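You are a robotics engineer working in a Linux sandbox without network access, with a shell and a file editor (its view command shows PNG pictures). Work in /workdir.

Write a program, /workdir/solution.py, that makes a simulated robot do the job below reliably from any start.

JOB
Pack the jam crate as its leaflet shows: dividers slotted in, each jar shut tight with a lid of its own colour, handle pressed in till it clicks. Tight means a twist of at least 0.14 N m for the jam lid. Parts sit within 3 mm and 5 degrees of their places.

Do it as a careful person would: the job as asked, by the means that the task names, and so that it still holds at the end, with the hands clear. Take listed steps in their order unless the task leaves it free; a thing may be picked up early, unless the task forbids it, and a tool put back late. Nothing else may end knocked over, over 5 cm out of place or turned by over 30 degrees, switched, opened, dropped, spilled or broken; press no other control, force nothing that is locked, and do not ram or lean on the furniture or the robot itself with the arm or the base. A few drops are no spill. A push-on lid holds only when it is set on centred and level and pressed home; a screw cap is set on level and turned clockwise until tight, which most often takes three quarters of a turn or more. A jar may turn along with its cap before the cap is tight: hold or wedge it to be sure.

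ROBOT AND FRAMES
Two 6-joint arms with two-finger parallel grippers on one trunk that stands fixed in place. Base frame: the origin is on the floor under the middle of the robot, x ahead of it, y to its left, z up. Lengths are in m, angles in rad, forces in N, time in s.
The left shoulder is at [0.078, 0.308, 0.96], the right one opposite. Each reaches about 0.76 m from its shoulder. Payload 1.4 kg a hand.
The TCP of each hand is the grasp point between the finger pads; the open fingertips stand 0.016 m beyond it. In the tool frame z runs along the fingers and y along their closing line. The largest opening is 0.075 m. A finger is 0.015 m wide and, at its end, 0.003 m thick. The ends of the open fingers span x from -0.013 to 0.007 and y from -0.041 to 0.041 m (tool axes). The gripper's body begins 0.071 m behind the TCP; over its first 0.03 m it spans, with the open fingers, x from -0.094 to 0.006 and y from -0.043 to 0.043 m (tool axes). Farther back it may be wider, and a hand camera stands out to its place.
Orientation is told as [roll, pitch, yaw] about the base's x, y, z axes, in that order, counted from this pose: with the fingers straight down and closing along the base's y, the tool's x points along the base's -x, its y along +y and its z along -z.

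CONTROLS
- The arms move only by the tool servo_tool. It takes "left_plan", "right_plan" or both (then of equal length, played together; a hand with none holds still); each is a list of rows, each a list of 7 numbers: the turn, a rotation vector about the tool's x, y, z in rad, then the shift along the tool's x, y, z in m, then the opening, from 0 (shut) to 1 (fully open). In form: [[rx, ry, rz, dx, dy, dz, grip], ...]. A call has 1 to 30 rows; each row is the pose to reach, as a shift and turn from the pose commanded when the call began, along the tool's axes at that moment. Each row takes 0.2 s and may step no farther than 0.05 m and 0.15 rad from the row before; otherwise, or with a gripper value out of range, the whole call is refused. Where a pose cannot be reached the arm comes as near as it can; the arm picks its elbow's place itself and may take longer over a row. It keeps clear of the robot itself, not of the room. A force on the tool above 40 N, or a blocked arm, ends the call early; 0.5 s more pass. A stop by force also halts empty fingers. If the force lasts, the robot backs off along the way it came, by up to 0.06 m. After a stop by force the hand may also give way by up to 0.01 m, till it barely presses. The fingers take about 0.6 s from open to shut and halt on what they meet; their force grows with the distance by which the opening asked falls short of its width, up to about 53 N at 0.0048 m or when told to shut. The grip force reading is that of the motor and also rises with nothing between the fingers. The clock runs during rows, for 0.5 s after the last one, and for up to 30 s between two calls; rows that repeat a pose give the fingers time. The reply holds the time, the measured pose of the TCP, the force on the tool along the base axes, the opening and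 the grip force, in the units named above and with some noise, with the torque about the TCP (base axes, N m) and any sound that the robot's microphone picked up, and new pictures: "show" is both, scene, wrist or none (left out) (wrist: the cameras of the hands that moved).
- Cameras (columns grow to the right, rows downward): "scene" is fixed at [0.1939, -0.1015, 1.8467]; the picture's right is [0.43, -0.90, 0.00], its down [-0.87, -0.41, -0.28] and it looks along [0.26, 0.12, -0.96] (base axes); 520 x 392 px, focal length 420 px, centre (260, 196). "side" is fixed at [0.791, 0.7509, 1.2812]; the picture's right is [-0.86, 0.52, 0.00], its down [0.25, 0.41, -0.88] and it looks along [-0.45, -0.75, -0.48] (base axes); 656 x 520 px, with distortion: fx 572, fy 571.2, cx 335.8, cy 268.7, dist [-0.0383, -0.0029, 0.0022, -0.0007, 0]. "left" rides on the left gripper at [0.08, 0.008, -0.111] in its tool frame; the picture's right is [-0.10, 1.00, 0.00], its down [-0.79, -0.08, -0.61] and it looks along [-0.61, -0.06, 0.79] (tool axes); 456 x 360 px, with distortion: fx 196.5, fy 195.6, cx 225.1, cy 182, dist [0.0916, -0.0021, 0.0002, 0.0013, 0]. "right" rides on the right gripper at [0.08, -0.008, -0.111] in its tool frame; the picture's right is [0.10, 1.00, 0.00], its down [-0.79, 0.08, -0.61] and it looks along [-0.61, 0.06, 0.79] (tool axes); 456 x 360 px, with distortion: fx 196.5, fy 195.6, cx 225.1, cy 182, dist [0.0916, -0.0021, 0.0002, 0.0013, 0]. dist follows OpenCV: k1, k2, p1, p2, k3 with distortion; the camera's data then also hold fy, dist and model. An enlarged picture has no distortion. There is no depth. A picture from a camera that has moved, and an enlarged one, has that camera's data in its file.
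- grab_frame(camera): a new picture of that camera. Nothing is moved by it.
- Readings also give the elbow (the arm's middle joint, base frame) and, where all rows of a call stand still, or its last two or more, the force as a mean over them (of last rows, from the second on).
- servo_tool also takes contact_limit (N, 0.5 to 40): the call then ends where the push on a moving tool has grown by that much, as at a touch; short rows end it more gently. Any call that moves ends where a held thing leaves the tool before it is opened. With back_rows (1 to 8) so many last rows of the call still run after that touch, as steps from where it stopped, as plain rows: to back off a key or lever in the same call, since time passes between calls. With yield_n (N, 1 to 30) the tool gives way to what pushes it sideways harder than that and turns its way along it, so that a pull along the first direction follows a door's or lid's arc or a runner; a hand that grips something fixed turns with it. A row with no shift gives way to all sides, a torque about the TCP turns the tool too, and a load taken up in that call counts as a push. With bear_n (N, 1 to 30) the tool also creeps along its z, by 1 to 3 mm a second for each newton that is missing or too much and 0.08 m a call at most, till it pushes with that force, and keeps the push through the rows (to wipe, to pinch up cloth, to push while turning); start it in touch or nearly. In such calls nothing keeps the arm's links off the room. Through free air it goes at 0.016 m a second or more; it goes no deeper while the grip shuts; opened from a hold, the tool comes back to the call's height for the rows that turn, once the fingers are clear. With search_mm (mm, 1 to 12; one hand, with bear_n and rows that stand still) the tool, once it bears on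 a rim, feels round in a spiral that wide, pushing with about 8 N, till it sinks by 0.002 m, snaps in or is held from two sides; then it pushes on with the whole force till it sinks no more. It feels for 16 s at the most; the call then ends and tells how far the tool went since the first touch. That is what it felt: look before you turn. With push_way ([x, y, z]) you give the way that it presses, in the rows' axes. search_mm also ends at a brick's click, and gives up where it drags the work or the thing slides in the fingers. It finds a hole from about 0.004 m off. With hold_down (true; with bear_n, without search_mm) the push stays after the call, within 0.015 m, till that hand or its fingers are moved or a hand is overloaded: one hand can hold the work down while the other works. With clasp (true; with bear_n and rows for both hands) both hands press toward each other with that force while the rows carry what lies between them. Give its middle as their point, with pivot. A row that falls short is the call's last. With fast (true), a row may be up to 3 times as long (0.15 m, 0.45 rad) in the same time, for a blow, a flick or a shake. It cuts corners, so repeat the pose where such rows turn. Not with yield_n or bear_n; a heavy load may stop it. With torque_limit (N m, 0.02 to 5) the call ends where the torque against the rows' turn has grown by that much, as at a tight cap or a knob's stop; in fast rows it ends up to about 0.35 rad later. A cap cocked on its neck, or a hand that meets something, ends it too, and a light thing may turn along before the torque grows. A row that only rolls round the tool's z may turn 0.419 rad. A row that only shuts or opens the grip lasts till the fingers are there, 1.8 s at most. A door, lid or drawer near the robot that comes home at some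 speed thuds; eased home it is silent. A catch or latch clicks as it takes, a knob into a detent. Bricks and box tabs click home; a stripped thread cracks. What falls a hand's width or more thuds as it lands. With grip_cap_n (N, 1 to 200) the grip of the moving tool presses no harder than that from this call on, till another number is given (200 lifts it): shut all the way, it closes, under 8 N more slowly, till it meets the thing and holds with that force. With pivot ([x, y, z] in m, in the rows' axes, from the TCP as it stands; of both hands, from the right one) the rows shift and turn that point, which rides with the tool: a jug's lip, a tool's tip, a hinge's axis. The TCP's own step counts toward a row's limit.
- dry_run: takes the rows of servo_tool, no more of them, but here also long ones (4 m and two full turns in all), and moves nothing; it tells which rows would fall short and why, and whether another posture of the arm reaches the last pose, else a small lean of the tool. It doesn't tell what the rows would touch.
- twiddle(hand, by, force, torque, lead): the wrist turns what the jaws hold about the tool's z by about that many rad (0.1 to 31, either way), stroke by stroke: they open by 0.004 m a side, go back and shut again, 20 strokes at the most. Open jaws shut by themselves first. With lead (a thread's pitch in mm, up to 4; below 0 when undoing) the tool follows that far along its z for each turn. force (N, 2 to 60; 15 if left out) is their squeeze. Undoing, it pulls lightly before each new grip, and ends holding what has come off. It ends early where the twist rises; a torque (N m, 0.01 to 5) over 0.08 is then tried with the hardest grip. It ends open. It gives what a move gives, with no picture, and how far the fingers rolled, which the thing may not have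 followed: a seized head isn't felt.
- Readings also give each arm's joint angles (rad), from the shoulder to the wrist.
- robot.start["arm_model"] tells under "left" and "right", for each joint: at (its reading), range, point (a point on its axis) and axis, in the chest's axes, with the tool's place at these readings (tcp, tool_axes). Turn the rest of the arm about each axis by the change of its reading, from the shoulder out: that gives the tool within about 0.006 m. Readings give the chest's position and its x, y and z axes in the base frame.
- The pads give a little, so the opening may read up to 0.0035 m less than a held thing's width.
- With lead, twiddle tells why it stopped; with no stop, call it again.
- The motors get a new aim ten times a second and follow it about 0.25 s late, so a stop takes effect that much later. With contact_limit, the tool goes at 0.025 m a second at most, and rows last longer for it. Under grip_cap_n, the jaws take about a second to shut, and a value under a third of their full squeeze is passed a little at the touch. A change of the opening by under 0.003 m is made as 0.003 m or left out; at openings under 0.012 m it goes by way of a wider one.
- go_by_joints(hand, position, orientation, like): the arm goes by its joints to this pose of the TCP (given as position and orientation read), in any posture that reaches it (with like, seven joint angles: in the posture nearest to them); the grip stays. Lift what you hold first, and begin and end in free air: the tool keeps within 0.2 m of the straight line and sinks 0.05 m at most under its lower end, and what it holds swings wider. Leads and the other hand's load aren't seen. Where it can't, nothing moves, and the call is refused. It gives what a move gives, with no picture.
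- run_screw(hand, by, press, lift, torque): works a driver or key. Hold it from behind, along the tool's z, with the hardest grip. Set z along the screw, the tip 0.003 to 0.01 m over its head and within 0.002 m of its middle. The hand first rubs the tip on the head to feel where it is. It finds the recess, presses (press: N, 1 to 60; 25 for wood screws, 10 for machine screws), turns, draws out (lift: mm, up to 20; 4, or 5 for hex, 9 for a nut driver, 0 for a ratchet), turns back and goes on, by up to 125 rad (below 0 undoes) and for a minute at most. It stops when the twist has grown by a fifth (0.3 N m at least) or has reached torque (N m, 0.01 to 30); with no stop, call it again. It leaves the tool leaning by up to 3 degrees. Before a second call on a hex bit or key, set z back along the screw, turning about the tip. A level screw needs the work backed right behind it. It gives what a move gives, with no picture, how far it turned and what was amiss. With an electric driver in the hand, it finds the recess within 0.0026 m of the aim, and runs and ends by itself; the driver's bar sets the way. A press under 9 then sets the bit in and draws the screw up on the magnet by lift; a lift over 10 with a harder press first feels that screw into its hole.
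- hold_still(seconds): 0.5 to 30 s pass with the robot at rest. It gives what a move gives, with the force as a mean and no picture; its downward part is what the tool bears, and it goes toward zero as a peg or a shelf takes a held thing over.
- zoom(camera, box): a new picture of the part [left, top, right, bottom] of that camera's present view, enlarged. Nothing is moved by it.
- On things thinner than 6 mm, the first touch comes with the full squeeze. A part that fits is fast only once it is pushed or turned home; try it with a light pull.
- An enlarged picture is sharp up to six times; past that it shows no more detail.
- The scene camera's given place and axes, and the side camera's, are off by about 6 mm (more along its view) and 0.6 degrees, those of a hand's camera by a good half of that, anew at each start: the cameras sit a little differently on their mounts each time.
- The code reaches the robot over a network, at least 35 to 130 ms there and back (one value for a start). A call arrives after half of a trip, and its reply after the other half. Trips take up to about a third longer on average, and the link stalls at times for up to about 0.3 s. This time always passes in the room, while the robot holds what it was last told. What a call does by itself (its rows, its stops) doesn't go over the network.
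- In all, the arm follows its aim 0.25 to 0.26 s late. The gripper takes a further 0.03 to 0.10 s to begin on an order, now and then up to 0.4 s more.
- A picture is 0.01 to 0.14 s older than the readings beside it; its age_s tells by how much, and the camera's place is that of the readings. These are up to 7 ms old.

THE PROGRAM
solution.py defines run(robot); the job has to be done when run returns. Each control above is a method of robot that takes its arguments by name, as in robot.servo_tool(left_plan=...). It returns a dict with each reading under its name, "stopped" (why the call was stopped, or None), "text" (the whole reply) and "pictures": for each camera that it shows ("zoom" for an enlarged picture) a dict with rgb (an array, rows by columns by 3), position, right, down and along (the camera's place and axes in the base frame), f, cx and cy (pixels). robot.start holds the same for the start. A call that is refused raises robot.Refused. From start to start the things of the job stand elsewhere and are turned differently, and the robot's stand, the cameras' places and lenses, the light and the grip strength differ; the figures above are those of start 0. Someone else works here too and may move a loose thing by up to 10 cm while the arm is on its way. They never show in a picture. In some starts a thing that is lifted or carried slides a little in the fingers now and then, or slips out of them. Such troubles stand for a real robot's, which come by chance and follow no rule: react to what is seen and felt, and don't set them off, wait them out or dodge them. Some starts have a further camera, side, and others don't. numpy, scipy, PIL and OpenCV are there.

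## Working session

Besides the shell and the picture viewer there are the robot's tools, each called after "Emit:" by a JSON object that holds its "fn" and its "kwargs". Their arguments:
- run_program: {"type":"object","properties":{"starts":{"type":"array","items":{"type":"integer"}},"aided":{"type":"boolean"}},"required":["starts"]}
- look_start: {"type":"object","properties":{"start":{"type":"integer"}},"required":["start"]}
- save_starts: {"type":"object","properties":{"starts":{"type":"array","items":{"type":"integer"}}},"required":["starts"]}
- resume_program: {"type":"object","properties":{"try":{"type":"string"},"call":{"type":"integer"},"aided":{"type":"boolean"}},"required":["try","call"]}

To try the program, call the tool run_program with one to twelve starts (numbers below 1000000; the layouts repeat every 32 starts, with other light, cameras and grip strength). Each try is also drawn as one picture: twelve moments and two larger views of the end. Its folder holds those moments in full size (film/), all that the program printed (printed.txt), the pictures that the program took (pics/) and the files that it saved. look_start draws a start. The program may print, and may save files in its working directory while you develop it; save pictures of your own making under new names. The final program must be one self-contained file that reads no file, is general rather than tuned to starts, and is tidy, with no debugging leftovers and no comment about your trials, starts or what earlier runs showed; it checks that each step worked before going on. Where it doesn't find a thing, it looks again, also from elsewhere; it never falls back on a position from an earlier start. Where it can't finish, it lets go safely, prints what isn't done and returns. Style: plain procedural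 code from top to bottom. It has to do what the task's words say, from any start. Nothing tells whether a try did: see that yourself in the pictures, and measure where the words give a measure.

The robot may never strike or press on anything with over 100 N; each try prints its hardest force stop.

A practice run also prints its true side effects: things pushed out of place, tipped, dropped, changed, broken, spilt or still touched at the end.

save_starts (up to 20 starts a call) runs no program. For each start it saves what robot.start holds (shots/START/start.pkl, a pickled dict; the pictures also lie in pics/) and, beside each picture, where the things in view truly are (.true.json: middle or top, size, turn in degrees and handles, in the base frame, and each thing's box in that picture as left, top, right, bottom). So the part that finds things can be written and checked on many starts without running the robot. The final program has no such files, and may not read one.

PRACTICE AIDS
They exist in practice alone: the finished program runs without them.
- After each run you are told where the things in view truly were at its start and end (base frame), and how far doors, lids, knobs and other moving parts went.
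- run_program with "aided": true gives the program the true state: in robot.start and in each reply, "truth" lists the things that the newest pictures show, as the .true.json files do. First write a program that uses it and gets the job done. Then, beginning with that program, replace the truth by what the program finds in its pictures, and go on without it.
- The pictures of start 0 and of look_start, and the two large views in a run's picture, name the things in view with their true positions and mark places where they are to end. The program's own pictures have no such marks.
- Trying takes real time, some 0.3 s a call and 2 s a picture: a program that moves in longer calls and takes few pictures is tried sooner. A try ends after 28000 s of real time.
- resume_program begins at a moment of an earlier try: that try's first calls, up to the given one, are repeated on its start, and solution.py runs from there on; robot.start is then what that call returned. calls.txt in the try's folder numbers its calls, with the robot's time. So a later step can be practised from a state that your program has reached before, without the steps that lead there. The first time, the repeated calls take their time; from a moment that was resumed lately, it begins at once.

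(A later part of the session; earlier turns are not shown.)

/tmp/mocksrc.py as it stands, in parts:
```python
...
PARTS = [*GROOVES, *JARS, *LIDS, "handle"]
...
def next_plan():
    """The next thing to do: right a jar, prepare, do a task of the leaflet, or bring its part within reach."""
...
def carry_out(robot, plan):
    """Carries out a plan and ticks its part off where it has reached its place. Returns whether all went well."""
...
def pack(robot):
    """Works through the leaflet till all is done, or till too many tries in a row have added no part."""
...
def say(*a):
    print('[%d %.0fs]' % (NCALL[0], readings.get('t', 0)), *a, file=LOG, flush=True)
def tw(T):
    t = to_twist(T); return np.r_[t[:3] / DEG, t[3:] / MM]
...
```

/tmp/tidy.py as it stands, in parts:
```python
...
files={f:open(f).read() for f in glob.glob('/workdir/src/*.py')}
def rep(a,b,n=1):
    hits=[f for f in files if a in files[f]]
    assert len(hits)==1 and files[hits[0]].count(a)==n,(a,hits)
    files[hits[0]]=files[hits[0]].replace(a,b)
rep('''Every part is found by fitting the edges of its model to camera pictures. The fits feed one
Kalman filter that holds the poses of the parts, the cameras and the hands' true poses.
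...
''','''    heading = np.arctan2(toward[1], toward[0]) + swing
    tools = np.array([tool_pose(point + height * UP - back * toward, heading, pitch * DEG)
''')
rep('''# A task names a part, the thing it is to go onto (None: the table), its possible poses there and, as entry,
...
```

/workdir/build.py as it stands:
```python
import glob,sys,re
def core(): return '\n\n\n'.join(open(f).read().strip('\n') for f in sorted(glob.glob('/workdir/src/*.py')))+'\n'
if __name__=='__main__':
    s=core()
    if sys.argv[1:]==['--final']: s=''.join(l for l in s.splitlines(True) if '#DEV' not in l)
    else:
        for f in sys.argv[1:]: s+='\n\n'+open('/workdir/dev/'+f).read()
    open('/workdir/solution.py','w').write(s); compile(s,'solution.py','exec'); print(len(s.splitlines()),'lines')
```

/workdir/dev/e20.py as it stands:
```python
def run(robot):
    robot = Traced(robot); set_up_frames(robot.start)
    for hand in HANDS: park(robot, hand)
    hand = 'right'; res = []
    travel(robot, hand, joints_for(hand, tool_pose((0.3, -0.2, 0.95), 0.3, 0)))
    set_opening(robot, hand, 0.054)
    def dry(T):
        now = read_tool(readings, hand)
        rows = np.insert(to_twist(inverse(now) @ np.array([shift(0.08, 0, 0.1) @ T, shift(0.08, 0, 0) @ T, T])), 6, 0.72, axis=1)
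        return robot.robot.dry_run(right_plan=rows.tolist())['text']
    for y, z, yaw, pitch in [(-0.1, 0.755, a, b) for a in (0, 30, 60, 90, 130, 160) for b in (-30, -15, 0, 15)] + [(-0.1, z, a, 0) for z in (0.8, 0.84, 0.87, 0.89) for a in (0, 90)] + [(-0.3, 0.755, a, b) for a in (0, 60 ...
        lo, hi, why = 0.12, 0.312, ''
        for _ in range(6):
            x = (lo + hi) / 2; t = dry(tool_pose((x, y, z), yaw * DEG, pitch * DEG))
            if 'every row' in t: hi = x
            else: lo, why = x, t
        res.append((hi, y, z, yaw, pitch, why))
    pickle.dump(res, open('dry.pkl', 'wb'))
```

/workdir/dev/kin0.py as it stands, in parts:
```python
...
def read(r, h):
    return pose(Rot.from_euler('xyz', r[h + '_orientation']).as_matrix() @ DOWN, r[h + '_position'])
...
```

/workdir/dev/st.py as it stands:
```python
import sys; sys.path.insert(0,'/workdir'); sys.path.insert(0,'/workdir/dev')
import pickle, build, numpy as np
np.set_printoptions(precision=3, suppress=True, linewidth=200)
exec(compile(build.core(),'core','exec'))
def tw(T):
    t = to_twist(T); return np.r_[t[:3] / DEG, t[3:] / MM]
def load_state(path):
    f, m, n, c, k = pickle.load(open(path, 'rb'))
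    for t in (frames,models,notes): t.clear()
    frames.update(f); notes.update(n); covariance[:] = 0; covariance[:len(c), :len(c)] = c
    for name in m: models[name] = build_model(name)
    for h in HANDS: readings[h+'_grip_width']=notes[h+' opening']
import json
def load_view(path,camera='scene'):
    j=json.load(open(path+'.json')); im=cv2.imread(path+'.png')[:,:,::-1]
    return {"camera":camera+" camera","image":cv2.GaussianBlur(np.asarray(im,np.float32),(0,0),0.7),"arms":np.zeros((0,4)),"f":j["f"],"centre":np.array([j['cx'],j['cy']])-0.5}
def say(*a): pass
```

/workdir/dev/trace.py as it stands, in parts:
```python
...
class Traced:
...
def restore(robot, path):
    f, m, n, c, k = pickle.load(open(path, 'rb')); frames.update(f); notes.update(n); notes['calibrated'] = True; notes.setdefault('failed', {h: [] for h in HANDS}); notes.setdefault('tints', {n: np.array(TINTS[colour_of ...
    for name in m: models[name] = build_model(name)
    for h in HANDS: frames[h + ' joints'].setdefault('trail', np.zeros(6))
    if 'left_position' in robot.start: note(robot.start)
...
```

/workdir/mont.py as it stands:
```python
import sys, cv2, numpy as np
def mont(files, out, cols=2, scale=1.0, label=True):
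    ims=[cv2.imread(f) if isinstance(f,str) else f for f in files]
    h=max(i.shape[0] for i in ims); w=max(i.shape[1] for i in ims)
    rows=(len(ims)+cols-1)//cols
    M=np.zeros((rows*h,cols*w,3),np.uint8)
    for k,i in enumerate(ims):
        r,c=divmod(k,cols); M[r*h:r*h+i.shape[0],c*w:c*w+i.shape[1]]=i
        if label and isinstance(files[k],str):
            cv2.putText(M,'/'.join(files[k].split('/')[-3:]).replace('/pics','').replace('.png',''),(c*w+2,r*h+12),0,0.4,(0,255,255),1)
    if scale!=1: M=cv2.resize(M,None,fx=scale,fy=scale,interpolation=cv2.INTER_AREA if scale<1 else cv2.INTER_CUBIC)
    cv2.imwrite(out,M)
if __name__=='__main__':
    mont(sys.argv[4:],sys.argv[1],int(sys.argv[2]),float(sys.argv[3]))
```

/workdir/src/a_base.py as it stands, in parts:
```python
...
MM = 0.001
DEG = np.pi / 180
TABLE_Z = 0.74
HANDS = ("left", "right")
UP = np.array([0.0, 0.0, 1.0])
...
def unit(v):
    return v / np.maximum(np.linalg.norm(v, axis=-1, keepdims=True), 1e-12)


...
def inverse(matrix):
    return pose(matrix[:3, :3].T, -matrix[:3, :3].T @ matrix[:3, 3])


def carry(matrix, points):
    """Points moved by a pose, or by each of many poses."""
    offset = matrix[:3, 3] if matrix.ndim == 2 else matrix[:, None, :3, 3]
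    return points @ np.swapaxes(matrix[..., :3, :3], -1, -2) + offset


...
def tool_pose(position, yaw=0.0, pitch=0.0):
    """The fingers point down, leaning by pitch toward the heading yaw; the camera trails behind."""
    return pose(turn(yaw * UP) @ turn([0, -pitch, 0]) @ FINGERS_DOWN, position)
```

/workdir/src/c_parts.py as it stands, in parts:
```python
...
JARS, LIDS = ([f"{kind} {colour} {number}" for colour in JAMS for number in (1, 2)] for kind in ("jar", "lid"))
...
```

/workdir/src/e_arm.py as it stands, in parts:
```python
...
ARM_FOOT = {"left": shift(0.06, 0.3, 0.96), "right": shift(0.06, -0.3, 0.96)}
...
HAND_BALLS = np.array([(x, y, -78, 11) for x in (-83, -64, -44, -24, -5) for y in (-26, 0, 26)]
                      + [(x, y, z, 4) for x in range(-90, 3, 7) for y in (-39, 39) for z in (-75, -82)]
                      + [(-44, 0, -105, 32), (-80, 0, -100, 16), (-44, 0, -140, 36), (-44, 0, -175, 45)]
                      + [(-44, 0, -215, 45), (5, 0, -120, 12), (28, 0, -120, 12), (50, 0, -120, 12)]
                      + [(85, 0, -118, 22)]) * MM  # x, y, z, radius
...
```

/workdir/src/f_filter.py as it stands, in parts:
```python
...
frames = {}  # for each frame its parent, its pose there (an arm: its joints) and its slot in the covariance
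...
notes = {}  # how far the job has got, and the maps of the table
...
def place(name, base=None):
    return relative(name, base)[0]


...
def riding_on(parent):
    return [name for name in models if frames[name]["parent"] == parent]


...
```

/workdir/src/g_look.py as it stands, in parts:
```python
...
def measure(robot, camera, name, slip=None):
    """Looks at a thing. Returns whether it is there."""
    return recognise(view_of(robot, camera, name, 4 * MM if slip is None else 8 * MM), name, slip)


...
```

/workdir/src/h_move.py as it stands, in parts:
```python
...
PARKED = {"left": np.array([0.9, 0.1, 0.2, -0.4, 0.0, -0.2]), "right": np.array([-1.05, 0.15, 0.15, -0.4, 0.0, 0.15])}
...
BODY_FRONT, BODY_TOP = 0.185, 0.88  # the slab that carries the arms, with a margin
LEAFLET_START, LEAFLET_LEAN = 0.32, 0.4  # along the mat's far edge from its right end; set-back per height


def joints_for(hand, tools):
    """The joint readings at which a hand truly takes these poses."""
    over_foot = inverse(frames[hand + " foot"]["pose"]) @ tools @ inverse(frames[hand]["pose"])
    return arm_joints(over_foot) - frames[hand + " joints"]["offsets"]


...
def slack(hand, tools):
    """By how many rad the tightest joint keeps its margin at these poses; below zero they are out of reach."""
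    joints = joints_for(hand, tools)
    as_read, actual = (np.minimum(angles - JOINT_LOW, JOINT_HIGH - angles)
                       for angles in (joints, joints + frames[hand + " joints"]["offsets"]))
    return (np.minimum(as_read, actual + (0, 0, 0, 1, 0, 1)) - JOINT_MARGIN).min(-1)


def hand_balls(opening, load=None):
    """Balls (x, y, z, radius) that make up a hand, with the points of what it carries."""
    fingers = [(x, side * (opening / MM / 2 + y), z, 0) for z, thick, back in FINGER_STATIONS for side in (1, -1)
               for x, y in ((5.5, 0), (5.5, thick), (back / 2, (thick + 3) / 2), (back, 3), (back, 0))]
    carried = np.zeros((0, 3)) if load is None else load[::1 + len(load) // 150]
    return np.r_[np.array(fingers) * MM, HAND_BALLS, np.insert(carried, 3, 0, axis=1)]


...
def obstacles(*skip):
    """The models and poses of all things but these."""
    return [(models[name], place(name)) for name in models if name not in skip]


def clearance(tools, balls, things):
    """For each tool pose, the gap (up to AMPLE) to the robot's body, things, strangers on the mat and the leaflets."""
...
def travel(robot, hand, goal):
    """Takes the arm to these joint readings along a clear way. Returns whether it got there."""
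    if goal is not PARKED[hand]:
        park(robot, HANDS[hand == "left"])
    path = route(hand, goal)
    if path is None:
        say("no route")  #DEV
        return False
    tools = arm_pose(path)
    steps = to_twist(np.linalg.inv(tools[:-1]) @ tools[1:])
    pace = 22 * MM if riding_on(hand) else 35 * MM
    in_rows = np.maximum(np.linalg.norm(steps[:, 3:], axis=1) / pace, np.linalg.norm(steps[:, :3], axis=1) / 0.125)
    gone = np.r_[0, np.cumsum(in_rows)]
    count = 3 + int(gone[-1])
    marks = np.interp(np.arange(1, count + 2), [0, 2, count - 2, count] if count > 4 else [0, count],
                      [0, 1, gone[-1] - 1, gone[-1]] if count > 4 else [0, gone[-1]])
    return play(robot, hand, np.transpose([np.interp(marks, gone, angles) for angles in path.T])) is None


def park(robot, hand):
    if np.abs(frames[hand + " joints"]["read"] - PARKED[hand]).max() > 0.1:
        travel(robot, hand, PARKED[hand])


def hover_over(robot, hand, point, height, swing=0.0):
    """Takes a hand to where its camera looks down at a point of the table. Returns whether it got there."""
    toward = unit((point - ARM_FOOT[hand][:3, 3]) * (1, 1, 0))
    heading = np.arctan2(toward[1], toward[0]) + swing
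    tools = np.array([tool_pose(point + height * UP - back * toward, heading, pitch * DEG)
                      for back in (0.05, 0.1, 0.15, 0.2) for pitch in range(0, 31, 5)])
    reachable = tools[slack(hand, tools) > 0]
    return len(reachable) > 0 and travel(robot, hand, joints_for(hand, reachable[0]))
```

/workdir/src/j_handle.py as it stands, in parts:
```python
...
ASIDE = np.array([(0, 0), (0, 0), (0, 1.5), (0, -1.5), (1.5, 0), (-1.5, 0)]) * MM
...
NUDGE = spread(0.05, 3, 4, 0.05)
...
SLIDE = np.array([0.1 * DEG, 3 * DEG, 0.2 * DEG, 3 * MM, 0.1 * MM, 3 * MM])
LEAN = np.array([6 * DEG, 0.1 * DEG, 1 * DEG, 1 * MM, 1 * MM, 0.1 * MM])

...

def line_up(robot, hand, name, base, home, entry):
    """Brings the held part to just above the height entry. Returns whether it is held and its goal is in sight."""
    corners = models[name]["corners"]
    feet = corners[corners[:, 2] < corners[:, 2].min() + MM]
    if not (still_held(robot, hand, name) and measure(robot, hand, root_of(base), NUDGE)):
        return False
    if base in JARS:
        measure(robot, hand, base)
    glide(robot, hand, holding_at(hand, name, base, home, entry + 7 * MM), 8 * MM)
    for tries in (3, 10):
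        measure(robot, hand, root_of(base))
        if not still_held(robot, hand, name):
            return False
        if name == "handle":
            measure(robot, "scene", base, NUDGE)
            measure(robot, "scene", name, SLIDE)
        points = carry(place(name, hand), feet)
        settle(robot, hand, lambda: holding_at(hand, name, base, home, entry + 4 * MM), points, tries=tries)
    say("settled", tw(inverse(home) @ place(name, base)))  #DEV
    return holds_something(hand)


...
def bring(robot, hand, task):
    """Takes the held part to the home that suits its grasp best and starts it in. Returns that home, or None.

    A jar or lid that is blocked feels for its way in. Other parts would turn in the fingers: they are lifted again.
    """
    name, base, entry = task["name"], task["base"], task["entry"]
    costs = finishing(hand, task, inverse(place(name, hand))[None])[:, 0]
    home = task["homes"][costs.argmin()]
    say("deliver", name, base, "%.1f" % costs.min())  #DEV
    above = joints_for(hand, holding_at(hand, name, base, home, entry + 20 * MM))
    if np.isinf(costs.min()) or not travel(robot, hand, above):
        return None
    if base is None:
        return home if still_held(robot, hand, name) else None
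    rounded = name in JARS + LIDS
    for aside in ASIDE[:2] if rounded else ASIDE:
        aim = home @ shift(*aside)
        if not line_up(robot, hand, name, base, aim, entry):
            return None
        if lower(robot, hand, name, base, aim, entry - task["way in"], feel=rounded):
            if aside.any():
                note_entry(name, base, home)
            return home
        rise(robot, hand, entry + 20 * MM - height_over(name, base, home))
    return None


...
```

```bash
cd /workdir; cat > /tmp/w.py <<'E'
exec(open('dev/st.py').read())
load_state('runs/040_start122/state1139.pkl')
hand='left'
for c in [(0.4,-0.08),(0.38,0.03),(0.45,0.02),(0.5,-0.14)]:
  point=np.array([*c,TABLE_Z]); toward = unit((point - ARM_FOOT[hand][:3, 3]) * (1, 1, 0)); heading=np.arctan2(toward[1],toward[0])
  print(c,'r',np.linalg.norm(point[:2]-ARM_FOOT[hand][:2,3]))
  for h in (0.12,0.16,0.2):
    for back in (0.17,0.2,0.24):
      out=[]
      for p in (20,30,40,50,60):
        T=tool_pose(point+h*UP-back*toward,heading,p*DEG)
        cam=T@frames['left camera']['pose']
        lo=carry(inverse(T),point+0.03*UP)-frames['left camera']['pose'][:3,3]
        hi=carry(inverse(T),point+0.16*UP)-frames['left camera']['pose'][:3,3]
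        a=lambda v: np.degrees(np.arctan2(-v[0],v[2]))
        out.append('%d: s%.2f c%2.0f %2.0f-%2.0f'%(p,slack(hand,T[None])[0],clearance(T[None],hand_balls(0.075),obstacles())[0]/MM,a(lo),a(hi)))
      print(' h',h,'b',back,' | '.join(out))
print(HAND_BALLS/MM)
E
python3 /tmp/w.py; grep -n "def tool_pose" -A8 src/*.py
```

```text
(0.4, -0.08) r 0.5099019513592785
 h 0.12 b 0.17 20: s0.52 c15 39-63 | 30: s0.33 c15 33-57 | 40: s0.14 c-6 28-51 | 50: s-0.04 c-17 22-45 | 60: s-0.20 c-17 16-40
 h 0.12 b 0.2 20: s0.40 c15 42-63 | 30: s0.21 c15 36-57 | 40: s0.03 c-6 29-51 | 50: s-0.14 c-31 23-45 | 60: s-0.31 c-37 17-39
 h 0.12 b 0.24 20: s0.25 c 8 45-64 | 30: s0.08 c 5 38-57 | 40: s-0.09 c-6 31-51 | 50: s-0.26 c-31 25-44 | 60: s-0.43 c-57 18-38
 h 0.16 b 0.17 20: s0.62 c15 34-55 | 30: s0.43 c15 28-49 | 40: s0.24 c15 21-44 | 50: s0.06 c 9 15-38 | 60: s-0.12 c-17  9-32
 h 0.16 b 0.2 20: s0.50 c15 36-56 | 30: s0.32 c15 30-50 | 40: s0.14 c15 24-44 | 50: s-0.03 c 9 17-38 | 60: s-0.21 c-17 11-32
 h 0.16 b 0.24 20: s0.36 c15 39-58 | 30: s0.19 c15 33-51 | 40: s0.03 c15 26-45 | 50: s-0.14 c 9 19-38 | 60: s-0.30 c-17 13-32
 h 0.2 b 0.17 20: s0.74 c15 29-47 | 30: s0.55 c15 22-42 | 40: s0.36 c15 16-36 | 50: s0.18 c15  9-31 | 60: s-0.00 c15  3-25
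 h 0.2 b 0.2 20: s0.63 c15 32-49 | 30: s0.45 c15 25-43 | 40: s0.27 c15 18-37 | 50: s0.10 c15 12-31 | 60: s-0.08 c15  5-25
 h 0.2 b 0.24 20: s0.49 c15 35-52 | 30: s0.33 c15 28-45 | 40: s0.17 c15 21-39 | 50: s0.01 c15 14-32 | 60: s-0.16 c15  7-26
(0.38, 0.03) r 0.41868842830916647
 h 0.12 b 0.17 20: s0.17 c15 39-63 | 30: s0.01 c12 33-57 | 40: s-0.16 c-6 28-51 | 50: s-0.32 c-31 22-45 | 60: s-0.49 c-57 16-40
 h 0.12 b 0.2 20: s0.07 c 2 42-63 | 30: s-0.08 c-0 36-57 | 40: s-0.23 c-6 29-51 | 50: s-0.38 c-31 23-45 | 60: s-0.52 c-57 17-39
 h 0.12 b 0.24 20: s-0.04 c-20 45-64 | 30: s-0.17 c-20 38-57 | 40: s-0.29 c-20 31-51 | 50: s-0.40 c-31 25-44 | 60: s-0.49 c-57 18-38
 h 0.16 b 0.17 20: s0.29 c15 34-55 | 30: s0.13 c15 28-49 | 40: s-0.03 c15 21-44 | 50: s-0.18 c 9 15-38 | 60: s-0.34 c-17  9-32
 h 0.16 b 0.2 20: s0.20 c13 36-56 | 30: s0.06 c14 30-50 | 40: s-0.08 c13 24-44 | 50: s-0.23 c 9 17-38 | 60: s-0.36 c-17 11-32
 h 0.16 b 0.24 20: s0.10 c 3 39-58 | 30: s-0.02 c 3 33-51 | 40: s-0.14 c 4 26-45 | 50: s-0.25 c 6 19-38 | 60: s-0.34 c-17 13-32
 h 0.2 b 0.17 20: s0.42 c15 29-47 | 30: s0.27 c15 22-42 | 40: s0.12 c15 16-36 | 50: s-0.03 c15  9-31 | 60: s-0.19 c15  3-25
 h 0.2 b 0.2 20: s0.34 c15 32-49 | 30: s0.21 c15 25-43 | 40: s0.07 c15 18-37 | 50: s-0.07 c15 12-31 | 60: s-0.20 c15  5-25
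 h 0.2 b 0.24 20: s0.25 c15 35-52 | 30: s0.14 c15 28-45 | 40: s0.03 c15 21-39 | 50: s-0.08 c15 14-32 | 60: s-0.19 c15  7-26
(0.45, 0.02) r 0.4801041553663122
 h 0.12 b 0.17 20: s0.39 c15 39-63 | 30: s0.21 c15 33-57 | 40: s0.03 c-6 28-51 | 50: s-0.15 c-13 22-45 | 60: s-0.31 c-13 16-40
 h 0.12 b 0.2 20: s0.28 c15 42-63 | 30: s0.10 c15 36-57 | 40: s-0.07 c-6 29-51 | 50: s-0.24 c-31 23-45 | 60: s-0.41 c-37 17-39
 h 0.12 b 0.24 20: s0.14 c15 45-64 | 30: s-0.02 c15 38-57 | 40: s-0.18 c-6 31-51 | 50: s-0.34 c-31 25-44 | 60: s-0.50 c-57 18-38
 h 0.16 b 0.17 20: s0.50 c15 34-55 | 30: s0.32 c15 28-49 | 40: s0.14 c15 21-44 | 50: s-0.04 c 9 15-38 | 60: s-0.21 c-13  9-32
 h 0.16 b 0.2 20: s0.39 c15 36-56 | 30: s0.22 c15 30-50 | 40: s0.05 c15 24-44 | 50: s-0.12 c 9 17-38 | 60: s-0.29 c-17 11-32
 h 0.16 b 0.24 20: s0.26 c15 39-58 | 30: s0.11 c15 33-51 | 40: s-0.05 c15 26-45 | 50: s-0.20 c 9 19-38 | 60: s-0.35 c-17 13-32
 h 0.2 b 0.17 20: s0.62 c15 29-47 | 30: s0.45 c15 22-42 | 40: s0.27 c15 16-36 | 50: s0.09 c15  9-31 | 60: s-0.08 c15  3-25
 h 0.2 b 0.2 20: s0.52 c15 32-49 | 30: s0.35 c15 25-43 | 40: s0.19 c15 18-37 | 50: s0.02 c15 12-31 | 60: s-0.15 c15  5-25
 h 0.2 b 0.24 20: s0.40 c15 35-52 | 30: s0.25 c15 28-45 | 40: s0.10 c15 21-39 | 50: s-0.05 c15 14-32 | 60: s-0.20 c15  7-26
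(0.5, -0.14) r 0.6222539674441618
 h 0.12 b 0.17 20: s0.88 c15 39-63 | 30: s0.83 c15 33-57 | 40: s0.61 c15 28-51 | 50: s0.41 c15 22-45 | 60: s0.24 c15 16-40
 h 0.12 b 0.2 20: s0.91 c15 42-63 | 30: s0.68 c15 36-57 | 40: s0.47 c15 29-51 | 50: s0.28 c15 23-45 | 60: s0.11 c15 17-39
 h 0.12 b 0.24 20: s0.71 c15 45-64 | 30: s0.50 c15 38-57 | 40: s0.30 c15 31-51 | 50: s0.12 c15 25-44 | 60: s-0.05 c15 18-38
 h 0.16 b 0.17 20: s0.76 c15 34-55 | 30: s0.92 c15 28-49 | 40: s0.69 c15 21-44 | 50: s0.48 c15 15-38 | 60: s0.30 c15  9-32
 h 0.16 b 0.2 20: s0.81 c15 36-56 | 30: s0.77 c15 30-50 | 40: s0.56 c15 24-44 | 50: s0.36 c15 17-38 | 60: s0.18 c15 11-32
 h 0.16 b 0.24 20: s0.81 c15 39-58 | 30: s0.60 c15 33-51 | 40: s0.40 c15 26-45 | 50: s0.20 c15 19-38 | 60: s0.03 c15 13-32
 h 0.2 b 0.17 20: s0.60 c15 29-47 | 30: s0.90 c15 22-42 | 40: s0.80 c15 16-36 | 50: s0.58 c15  9-31 | 60: s0.38 c15  3-25
 h 0.2 b 0.2 20: s0.66 c15 32-49 | 30: s0.89 c15 25-43 | 40: s0.67 c15 18-37 | 50: s0.46 c15 12-31 | 60: s0.26 c15  5-25
 h 0.2 b 0.24 20: s0.71 c15 35-52 | 30: s0.72 c15 28-45 | 40: s0.51 c15 21-39 | 50: s0.31 c15 14-32 | 60: s0.12 c15  7-26
[[ -83.  -26.  -78.   11.]
 [ -83.    0.  -78.   11.]
 [ -83.   26.  -78.   11.]
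 [ -64.  -26.  -78.   11.]
 [ -64.    0.  -78.   11.]
 [ -64.   26.  -78.   11.]
 [ -44.  -26.  -78.   11.]
 [ -44.    0.  -78.   11.]
 [ -44.   26.  -78.   11.]
 [ -24.  -26.  -78.   11.]
 [ -24.    0.  -78.   11.]
 [ -24.   26.  -78.   11.]
 [  -5.  -26.  -78.   11.]
 [  -5.    0.  -78.   11.]
 [  -5.   26.  -78.   11.]
 [ -90.  -39.  -75.    4.]
 [ -90.  -39.  -82.    4.]
 [ -90.   39.  -75.    4.]
 [ -90.   39.  -82.    4.]
 [ -83.  -39.  -75.    4.]
 [ -83.  -39.  -82.    4.]
 [ -83.   39.  -75.    4.]
 [ -83.   39.  -82.    4.]
 [ -76.  -39.  -75.    4.]
 [ -76.  -39.  -82.    4.]
 [ -76.   39.  -75.    4.]
 [ -76.   39.  -82.    4.]
 [ -69.  -39.  -75.    4.]
 [ -69.  -39.  -82.    4.]
 [ -69.   39.  -75.    4.]
 [ -69.   39.  -82.    4.]
 [ -62.  -39.  -75.    4.]
 [ -62.  -39.  -82.    4.]
 [ -62.   39.  -75.    4.]
 [ -62.   39.  -82.    4.]
 [ -55.  -39.  -75.    4.]
 [ -55.  -39.  -82.    4.]
 [ -55.   39.  -75.    4.]
 [ -55.   39.  -82.    4.]
 [ -48.  -39.  -75.    4.]
 [ -48.  -39.  -82.    4.]
 [ -48.   39.  -75.    4.]
 [ -48.   39.  -82.    4.]
 [ -41.  -39.  -75.    4.]
 [ -41.  -39.  -82.    4.]
 [ -41.   39.  -75.    4.]
 [ -41.   39.  -82.    4.]
 [ -34.  -39.  -75.    4.]
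 [ -34.  -39.  -82.    4.]
 [ -34.   39.  -75.    4.]
 [ -34.   39.  -82.    4.]
 [ -27.  -39.  -75.    4.]
 [ -27.  -39.  -82.    4.]
 [ -27.   39.  -75.    4.]
 [ -27.   39.  -82.    4.]
 [ -20.  -39.  -75.    4.]
 [ -20.  -39.  -82.    4.]
 [ -20.   39.  -75.    4.]
 [ -20.   39.  -82.    4.]
 [ -13.  -39.  -75.    4.]
 [ -13.  -39.  -82.    4.]
 [ -13.   39.  -75.    4.]
 [ -13.   39.  -82.    4.]
 [  -6.  -39.  -75.    4.]
 [  -6.  -39.  -82.    4.]
 [  -6.   39.  -75.    4.]
 [  -6.   39.  -82.    4.]
 [   1.  -39.  -75.    4.]
 [   1.  -39.  -82.    4.]
 [   1.   39.  -75.    4.]
 [   1.   39.  -82.    4.]
 [ -44.    0. -105.   32.]
 [ -80.    0. -100.   16.]
 [ -44.    0. -140.   36.]
 [ -44.    0. -175.   45.]
 [ -44.    0. -215.   45.]
 [   5.    0. -120.   12.]
 [  28.    0. -120.   12.]
 [  50.    0. -120.   12.]
 [  85.    0. -118.   22.]]
src/a_base.py:85:def tool_pose(position, yaw=0.0, pitch=0.0):
src/a_base.py-86-    """The fingers point down, leaning by pitch toward the heading yaw; the camera trails behind."""
src/a_base.py-87-    return pose(turn(yaw * UP) @ turn([0, -pitch, 0]) @ FINGERS_DOWN, position)
src/a_base.py-88-
src/a_base.py-89-
```

```bash
cd /workdir
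cat > /tmp/p1.py <<'E'
exec(open('/tmp/tidy.py').read().split("rep('''Every part")[0])
rep('''def hover_over(robot, hand, point, height, swing=0.0):
    """Takes a hand to where its camera looks down at a point of the table. Returns whether it got there."""''',
'''def hover_over(robot, hand, point, height, swing=0.0, stances=ABOVE):
    """Takes a hand to where its camera looks at a point of the table. Returns whether it got there."""''')
rep('''    tools = np.array([tool_pose(point + height * UP - back * toward, heading, pitch * DEG)
                      for back in (0.05, 0.1, 0.15, 0.2) for pitch in range(0, 31, 5)])''',
'''    tools = np.array([tool_pose(point + height * UP - back * toward, heading, pitch * DEG) for back, pitch in stances])''')
rep('''LEAFLET_START, LEAFLET_LEAN =''','''ABOVE = list(itertools.product((0.05, 0.1, 0.15, 0.2), range(0, 31, 5)))  # how far back and at what pitch to look
BESIDE = list(itertools.product((0.2, 0.25, 0.3), range(45, 19, -5)))
LEAFLET_START, LEAFLET_LEAN =''')
rep('''    if goal is not PARKED[hand]:
        park(robot, HANDS[hand == "left"])''','''    if goal is not PARKED[hand] and not riding_on(other_hand(hand)):
        park(robot, other_hand(hand))''')
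rep('''def joints_for(hand, tools):''','''def other_hand(hand):
    return HANDS[hand == HANDS[0]]


def joints_for(hand, tools):''')
rep('''def line_up(robot, hand, name, base, home, entry):
    """Brings''','''def line_up(robot, hand, name, base, home, entry, onlooker):
    """Brings''')
rep('''        if name == "handle":
            measure(robot, "scene", base, NUDGE)
            measure(robot, "scene", name, SLIDE)
''','''        if onlooker:
            measure(robot, onlooker, base, NUDGE)
            measure(robot, onlooker, name, SWING)
            say("seen", tw(inverse(home) @ place(name, base)))  #DEV
''')
rep('''LEAN = np.array(''','''SWING = SLIDE + (2 * DEG, 0, 0, 0, 0, 0)
LEAN = np.array(''')
rep('''    rounded = name in JARS + LIDS
''','''    rounded, onlooker = name in JARS + LIDS, None
    if name == "handle":  # a hand's own camera can't tell how the legs lean
        onlooker = other_hand(hand)
        if not hover_over(robot, onlooker, place(base)[:3, 3], 0.19, stances=BESIDE):
            onlooker = "scene"
''')
rep('''if not line_up(robot, hand, name, base, aim, entry):''','''if not line_up(robot, hand, name, base, aim, entry, onlooker):''')
for f,s in files.items(): open(f,'w').write(s)
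E
head -20 /tmp/tidy.py; grep -n "^HANDS" src/*.py; ls dev | tr '\n' ' '; tail -n 15 dev/e20.py 2>/dev/null
```

```text
import glob
files={f:open(f).read() for f in glob.glob('/workdir/src/*.py')}
def rep(a,b,n=1):
    hits=[f for f in files if a in files[f]]
    assert len(hits)==1 and files[hits[0]].count(a)==n,(a,hits)
    files[hits[0]]=files[hits[0]].replace(a,b)
rep('''Every part is found by fitting the edges of its model to camera pictures. The fits feed one
Kalman filter that holds the poses of the parts, the cameras and the hands' true poses.
Lengths are in m and angles in rad, unless a name or comment says mm.
''','''Every part is found by fitting the edges of its model to camera pictures. The fits feed one
Kalman filter that holds the poses of the parts, the cameras and the hands' true poses.
For each part a hand and a grasp are chosen; the part is taken, lined up by sight, seated and
looked at again. After a setback the hands are emptied and the table is looked over anew.

A pose is a 4 x 4 matrix; a twist is a rotation vector followed by a shift.
Lengths are in m and angles in rad, unless a name or comment says mm.
''')
rep('''    return points @ np.swapaxes(matrix[..., :3, :3], -1, -2) + (matrix[:3, 3] if matrix.ndim == 2 else matrix[:, None, :3, 3])
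''','''    offset = matrix[:3, 3] if matrix.ndim == 2 else matrix[:, None, :3, 3]
    return points @ np.swapaxes(matrix[..., :3, :3], -1, -2) + offset
src/a_base.py:23:HANDS = ("left", "right")
bl.py bl2.py bl3.py bundle.py chk.py e1.py e10.py e11.py e12.py e13.py e14.py e15.py e16.py e17.py e18.py e19.py e2.py e20.py e3.py e4.py e5.py e6.py e7.py e8.py e9.py evsearch.py kin0.py mock.py mockall.sh off.py pecks.py pl.sh plans.sh q1.py reach.py refit.py shapes.py show.sh spin.py st.py sum.sh trace.py     hand = 'right'; res = []
    travel(robot, hand, joints_for(hand, tool_pose((0.3, -0.2, 0.95), 0.3, 0)))
    set_opening(robot, hand, 0.054)
    def dry(T):
        now = read_tool(readings, hand)
        rows = np.insert(to_twist(inverse(now) @ np.array([shift(0.08, 0, 0.1) @ T, shift(0.08, 0, 0) @ T, T])), 6, 0.72, axis=1)
        return robot.robot.dry_run(right_plan=rows.tolist())['text']
    for y, z, yaw, pitch in [(-0.1, 0.755, a, b) for a in (0, 30, 60, 90, 130, 160) for b in (-30, -15, 0, 15)] + [(-0.1, z, a, 0) for z in (0.8, 0.84, 0.87, 0.89) for a in (0, 90)] + [(-0.3, 0.755, a, b) for a in (0, 60) for b in (-30, -15, 0, 15)]:
        lo, hi, why = 0.12, 0.312, ''
        for _ in range(6):
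            x = (lo + hi) / 2; t = dry(tool_pose((x, y, z), yaw * DEG, pitch * DEG))
            if 'every row' in t: hi = x
            else: lo, why = x, t
        res.append((hi, y, z, yaw, pitch, why))
    pickle.dump(res, open('dry.pkl', 'wb'))
```

```bash
cd /workdir; python3 /tmp/p1.py; awk 'length>120 && !/#DEV/{print FILENAME": "FNR}' src/*.py
cat > dev/e21.py <<'E'
def run(robot):
    robot = Traced(robot)
    restore(robot, STATE)
    plan = next_plan(); ok = carry_out(robot, plan)
    if not ok: pack(robot)
    for hand in HANDS: park(robot, hand)
    print('first', ok, 'done', 'handle' in notes['done'])
E
echo "STATE='/workdir/runs/040_start122/state1139.pkl'" > dev/s.py; python3 build.py trace.py s.py e21.py; sed -n 1136,1142p runs/040_start122/calls.txt | cut -c1-150; cat dev/mockall.sh
```

```text
2039 lines
1136 1130.6 s servo_tool
1137 1131.4 s servo_tool
1138 1131.5 s zoom
1139 1131.9 s zoom
1140 1135.6 s servo_tool
1141 1135.7 s zoom
1142 1135.8 s zoom
#!/bin/bash
cd /workdir; for s in "$@"; do echo $s; done | xargs -P 2 -I{} sh -c 'OMP_NUM_THREADS=1 OPENBLAS_NUM_THREADS=1 timeout 500 python3 dev/mock.py - {} 2>&1 | grep -v "^start" | tr "\n" " " | cut -c1-150 > /tmp/mo{}.txt'
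for s in "$@"; do echo "$s: $(cat /tmp/mo$s.txt) plans $(grep -c PLAN /tmp/mock$s/trace.txt) | $(grep PLAN /tmp/mock$s/trace.txt | sed -E 's/.*PLAN ([a-z]+).*-> ([A-Za-z]+).*cost ([0-9.]+) pitch (-?[0-9]+).*/\1>\2:\3@\4/' | awk -F'[:@]' '$2>4.5||$3>25||$3<0{printf "%s ", $0}')"; done
```

Emit:
{"fn": "resume_program", "kwargs": {"try": "040_start122", "call": 1139, "aided": false}}

```text
start 122: the program ran to its end; ended at 1195 s after 62 calls; force stops 0; side effects: none; picture: runs/041_start122/film.png
truly, at the start (base frame, m): jam crate middle [0.404, -0.09, 0.76], turned -89.0 degrees; short divider middle [0.404, -0.245, 0.763], turned -4.0 degrees; short divider middle [0.401, -0.285, 0.763], turned -4.0 degrees; long divider middle [0.398, -0.325, 0.763], turned -4.0 degrees; strawberry jam jar middle [0.289, 0.0, 0.773], turned -104.0 degrees; strawberry jam jar middle [0.462, 0.095, 0.773], turned -61.0 degrees; apricot jam jar middle [0.371, 0.072, 0.773], turned 124.0 degrees; apricot jam jar middle [0.284, 0.112, 0.773], turned 165.0 degrees; damson jam jar middle [0.522, -0.023, 0.773], turned 180.0 degrees; damson jam jar middle [0.405, 0.203, 0.773], turned 105.0 degrees; jam lid middle [0.279, -0.113, 0.747], turned 73.0 degrees; jam lid middle [0.224, -0.301, 0.747], turned 99.0 degrees; jam lid middle [0.226, 0.19, 0.747], turned 29.0 degrees; jam lid middle [0.517, -0.166, 0.747], turned -143.0 degrees; jam lid middle [0.231, -0.191, 0.747], turned 0.0 degrees; jam lid middle [0.206, 0.098, 0.747], turned -104.0 degrees
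truly, at the end (base frame, m): jam crate middle [0.404, -0.085, 0.76], turned -91.0 degrees; short divider middle [0.405, -0.057, 0.762], turned -1.0 degrees; short divider middle [0.404, -0.113, 0.762], turned -1.0 degrees; long divider middle [0.405, -0.085, 0.762], turned 89.0 degrees; strawberry jam jar middle [0.433, -0.029, 0.778], turned -90.0 degrees; strawberry jam jar middle [0.377, -0.027, 0.778], turned 89.0 degrees; apricot jam jar middle [0.377, -0.084, 0.778], turned 89.0 degrees; apricot jam jar middle [0.432, -0.085, 0.778], turned -91.0 degrees; damson jam jar middle [0.432, -0.142, 0.778], turned 88.0 degrees; damson jam jar middle [0.376, -0.142, 0.778], turned 89.0 degrees; jam lid middle [0.433, -0.029, 0.808], turned 162.0 degrees; jam lid middle [0.377, -0.027, 0.808], turned -96.0 degrees; jam lid middle [0.432, -0.085, 0.808], turned 124.0 degrees; jam lid middle [0.377, -0.084, 0.808], turned 58.0 degrees; jam lid middle [0.432, -0.142, 0.808], turned 5.0 degrees; jam lid middle [0.376, -0.142, 0.808], turned 14.0 degrees
first True done True
```

```bash
cd /workdir; R=runs/041_start122; cut -c1-140 $R/trace.txt | sed -n 9,60p; python3 mont.py v/h.png 2 0.9 $(grep "fit left" $R/trace.txt | head -4 | awk -F'[][ ]' -v R=$R '{printf "%s/fit%04d.jpg ", R, $2}')
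```

```text
[1149 1140s] before close [ 0.   0.3  0.1  0.4 -0.3  0.3]
[1150 1141s] width 0.0126
[1153 1144s] fit right handle q 0.89 n 58 moved [ 0.1  0.   0.  -0.1  0.3 -0. ] other 0.87 
[1153 1144s] deliver handle crate 0.0
[1156 1153s] fit right handle q 0.70 n 58 moved [ 0.1  0.1 -0.  -0.3  0.1  0.2] other 0.72 
[1157 1153s] fit right crate q 0.85 n 125 moved [ 0.   0.  -0.  -0.4 -0.3 -0.5] other 0.85 
[1159 1155s] fit right crate q 0.84 n 114 moved [-0.   0.1 -0.1 -0.1 -0.1  0. ]  
[1160 1155s] fit right handle q 0.65 n 58 moved [ 0.   0.1  0.  -0.3  0.1  0.3] other 0.66 
[1161 1155s] fit left  crate q 0.84 n 223 moved [ 0.3  0.1 -0.2  2.3  1.3  0.5] other 0.84 
[1162 1155s] fit left  handle q 0.86 n 170 moved [ 0.1 -0.2 -0.3  0.8 -1.  -1.2] other 0.86 
[1162 1155s] seen [-0.3 -0.   0.   0.9 -0.9 33.7]
[1164 1157s] fit right crate q 0.85 n 117 moved [-0.   0.  -0.1  0.4  0.3 -0.1]  
[1165 1157s] fit right handle q 0.64 n 59 moved [ 0.   0.1  0.  -0.2  0.1  0.1] other 0.62 
[1166 1157s] fit left  crate q 0.83 n 222 moved [ 0.1  0.1  0.1  0.1 -0.  -0. ] other 0.83 
[1167 1157s] fit left  handle q 0.88 n 171 moved [ 0.  -0.1 -0.1  0.1 -0.5 -0.4] other 0.88 
[1167 1157s] seen [ 0.2  0.2 -0.1  0.2  0.8 31.1]
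[1170 1161s] settled [ 0.2  0.1 -0.1 -0.7  0.2 30.9]
[1171 1161s] lower [ 0.  -0.  -0.1 -0.5  0.2 28.2] lag 0.3 [-0.4, -0.8, -0.1]
[1172 1162s] lower [-0.2 -0.2 -0.1  1.  -1.  27.7] lag 2.8 [1.8, 1.2, 1.0]
[1173 1163s] lower [-0.1 -0.2  0.3  0.5 -0.3 26.3] lag 4.4 [0.7, 1.5, 1.5]
[1174 1164s] lower [-0.4  0.  -0.   0.1 -1.3 24.2] lag 5.3 [4.1, 2.5, 1.4]
[1175 1164s] lower [-0.1  0.2 -0.  -0.6 -0.4 21.3] lag 5.4 [4.5, 3.1, -0.1]
[1176 1165s] lower [-0.   0.   0.2  0.3 -0.1 19.4] lag 6.5 [-0.7, -0.7, 0.5]
[1177 1166s] lower [-0.1 -0.   0.1 -0.  -0.1 15.5] lag 5.6 [-0.1, 0.6, 1.1]
[1178 1167s] lower [-0.1 -0.  -0.2 -0.3 -0.3 12.6] lag 0.1 [-6.7, -3.8, -0.4]
[1179 1168s] lower [ 0.1  0.1 -0.1 -0.3 -0.4 10.1] lag 0.6 [0.5, -0.2, 0.3]
[1180 1168s] lower [ 0.   0.1  0.1 -0.  -0.1  6.5] lag 0.0 [-1.2, -0.9, -0.4]
[1181 1169s] lower [-0.  -0.1  0.2  0.3  0.1  4.3] lag 0.8 [2.5, -0.1, 2.3]
[1182 1170s] lower [ 0.2  0.  -0.2  0.2  0.5  1.5] lag 1.0 [-3.6, -3.5, -0.7]
[1183 1171s] lower [-0.  -0.1 -0.1  0.7 -0.3  0.7] lag 3.2 [3.4, 0.0, 5.9]
[1184 1172s] lower [-0.  -0.1  0.1  0.6 -0.3  0.7] lag 6.2 [1.5, 1.6, 5.6]
[1185 1172s] lower [-0.3 -0.2  0.1  0.7 -0.9  0.4] lag 9.0 [1.0, 0.0, 6.2]
[1186 1173s] press 2 [-0.5 -0.4 -0.   0.6 -1.1  0.2] [-6.2, -2.6, 4.9]
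[1187 1174s] press 4 [-0.6 -0.5 -0.1  0.9 -1.5 -0.3] [0.7, 1.7, 10.1]
[1188 1175s] press 6 [-0.5 -0.4 -0.1  0.7 -1.2 -0.6] [-2.9, -1.2, 10.8]
[1189 1176s] press 8 [-0.5 -0.5 -0.1  0.7 -1.2 -0.8] [2.1, 2.1, 14.4]
[1190 1176s] press 10 [-0.4 -0.4 -0.   0.4 -0.9 -1.5] [-0.4, -1.2, 15.3]
[1191 1177s] press 12 [-0.4 -0.4 -0.1  0.4 -0.7 -1.8] [0.2, 0.9, 17.5]
[1192 1178s] press 14 [-0.1 -0.4  0.1  1.  -0.2 -2.5] [-3.8, -1.7, 19.1]
[1193 1178s]    call servo_tool {} F [0.8, 0.5, 22.9] M [0.09, 0.14, 0.03] w 0.0126 None ['heard: snap']
[1193 1179s] press 16 [-0.2 -0.4 -0.1  0.4  0.4 -3.9] [0.8, 0.5, 22.9]
[1198 1184s] fit right crate q 0.86 n 115 moved [-0.1  0.  -0.1  0.  -0.3 -0.3] other 0.86 
[1199 1184s] fit right handle q 0.72 n 100 moved [ 0.  -0.  -0.2 -0.3 -0.4  0.5] other 0.73 
[1199 1184s] LEFT AT handle [ 0.1 -0.  -0.1 -0.  -0.1  0.1]
```

View /workdir/v/h.png

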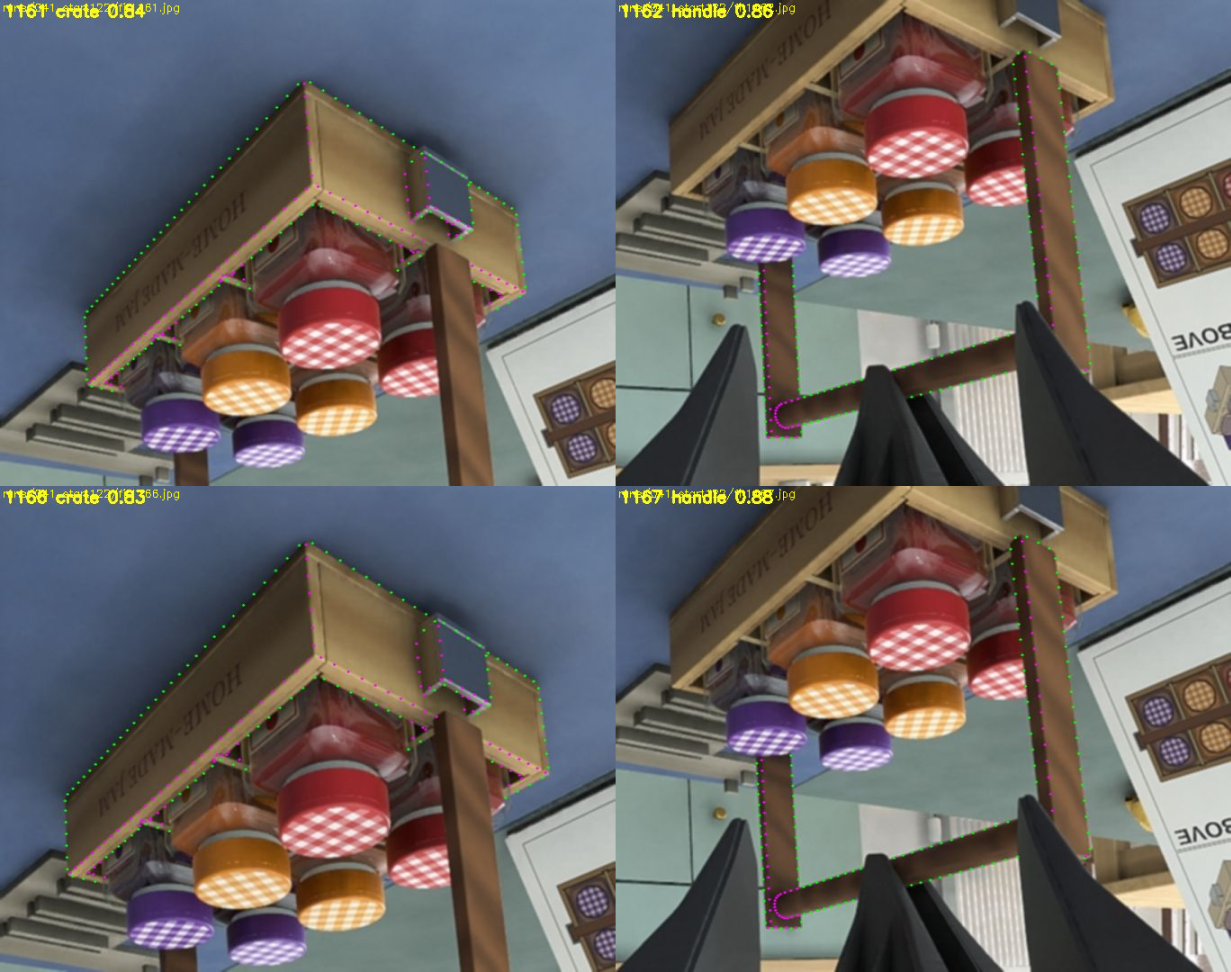

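```bash
cd /workdir; cat > dev/e22.py <<'E'
_run = run
def run(robot):
    global ASIDE
    PARTS[:] = ['handle']
    mode = int(abs(robot.start['left_position'][0]) * 1e4) % 3
    if mode == 1: ASIDE = np.array([(5, 0), (-4, 3), (0, 0), (0, 0), (0, 1.5), (0, -1.5)]) * MM
    if mode == 2:
        _bring = bring; state = {'n': 0}
        def once(robot, hand, task):
            global ASIDE
            keep = ASIDE
            if task['name'] == 'handle' and state['n'] == 0:
                state['n'] = 1; ASIDE = np.array([(5, 0), (5, 0)]) * MM
            r = _bring(robot, hand, task); ASIDE = keep
            return r
        globals()['bring'] = once
    _stranded = stranded
    globals()['stranded'] = lambda name: False
    print('mode', mode)
    _run(robot)
E
python3 build.py trace.py e22.py
```

```text
2049 lines
```

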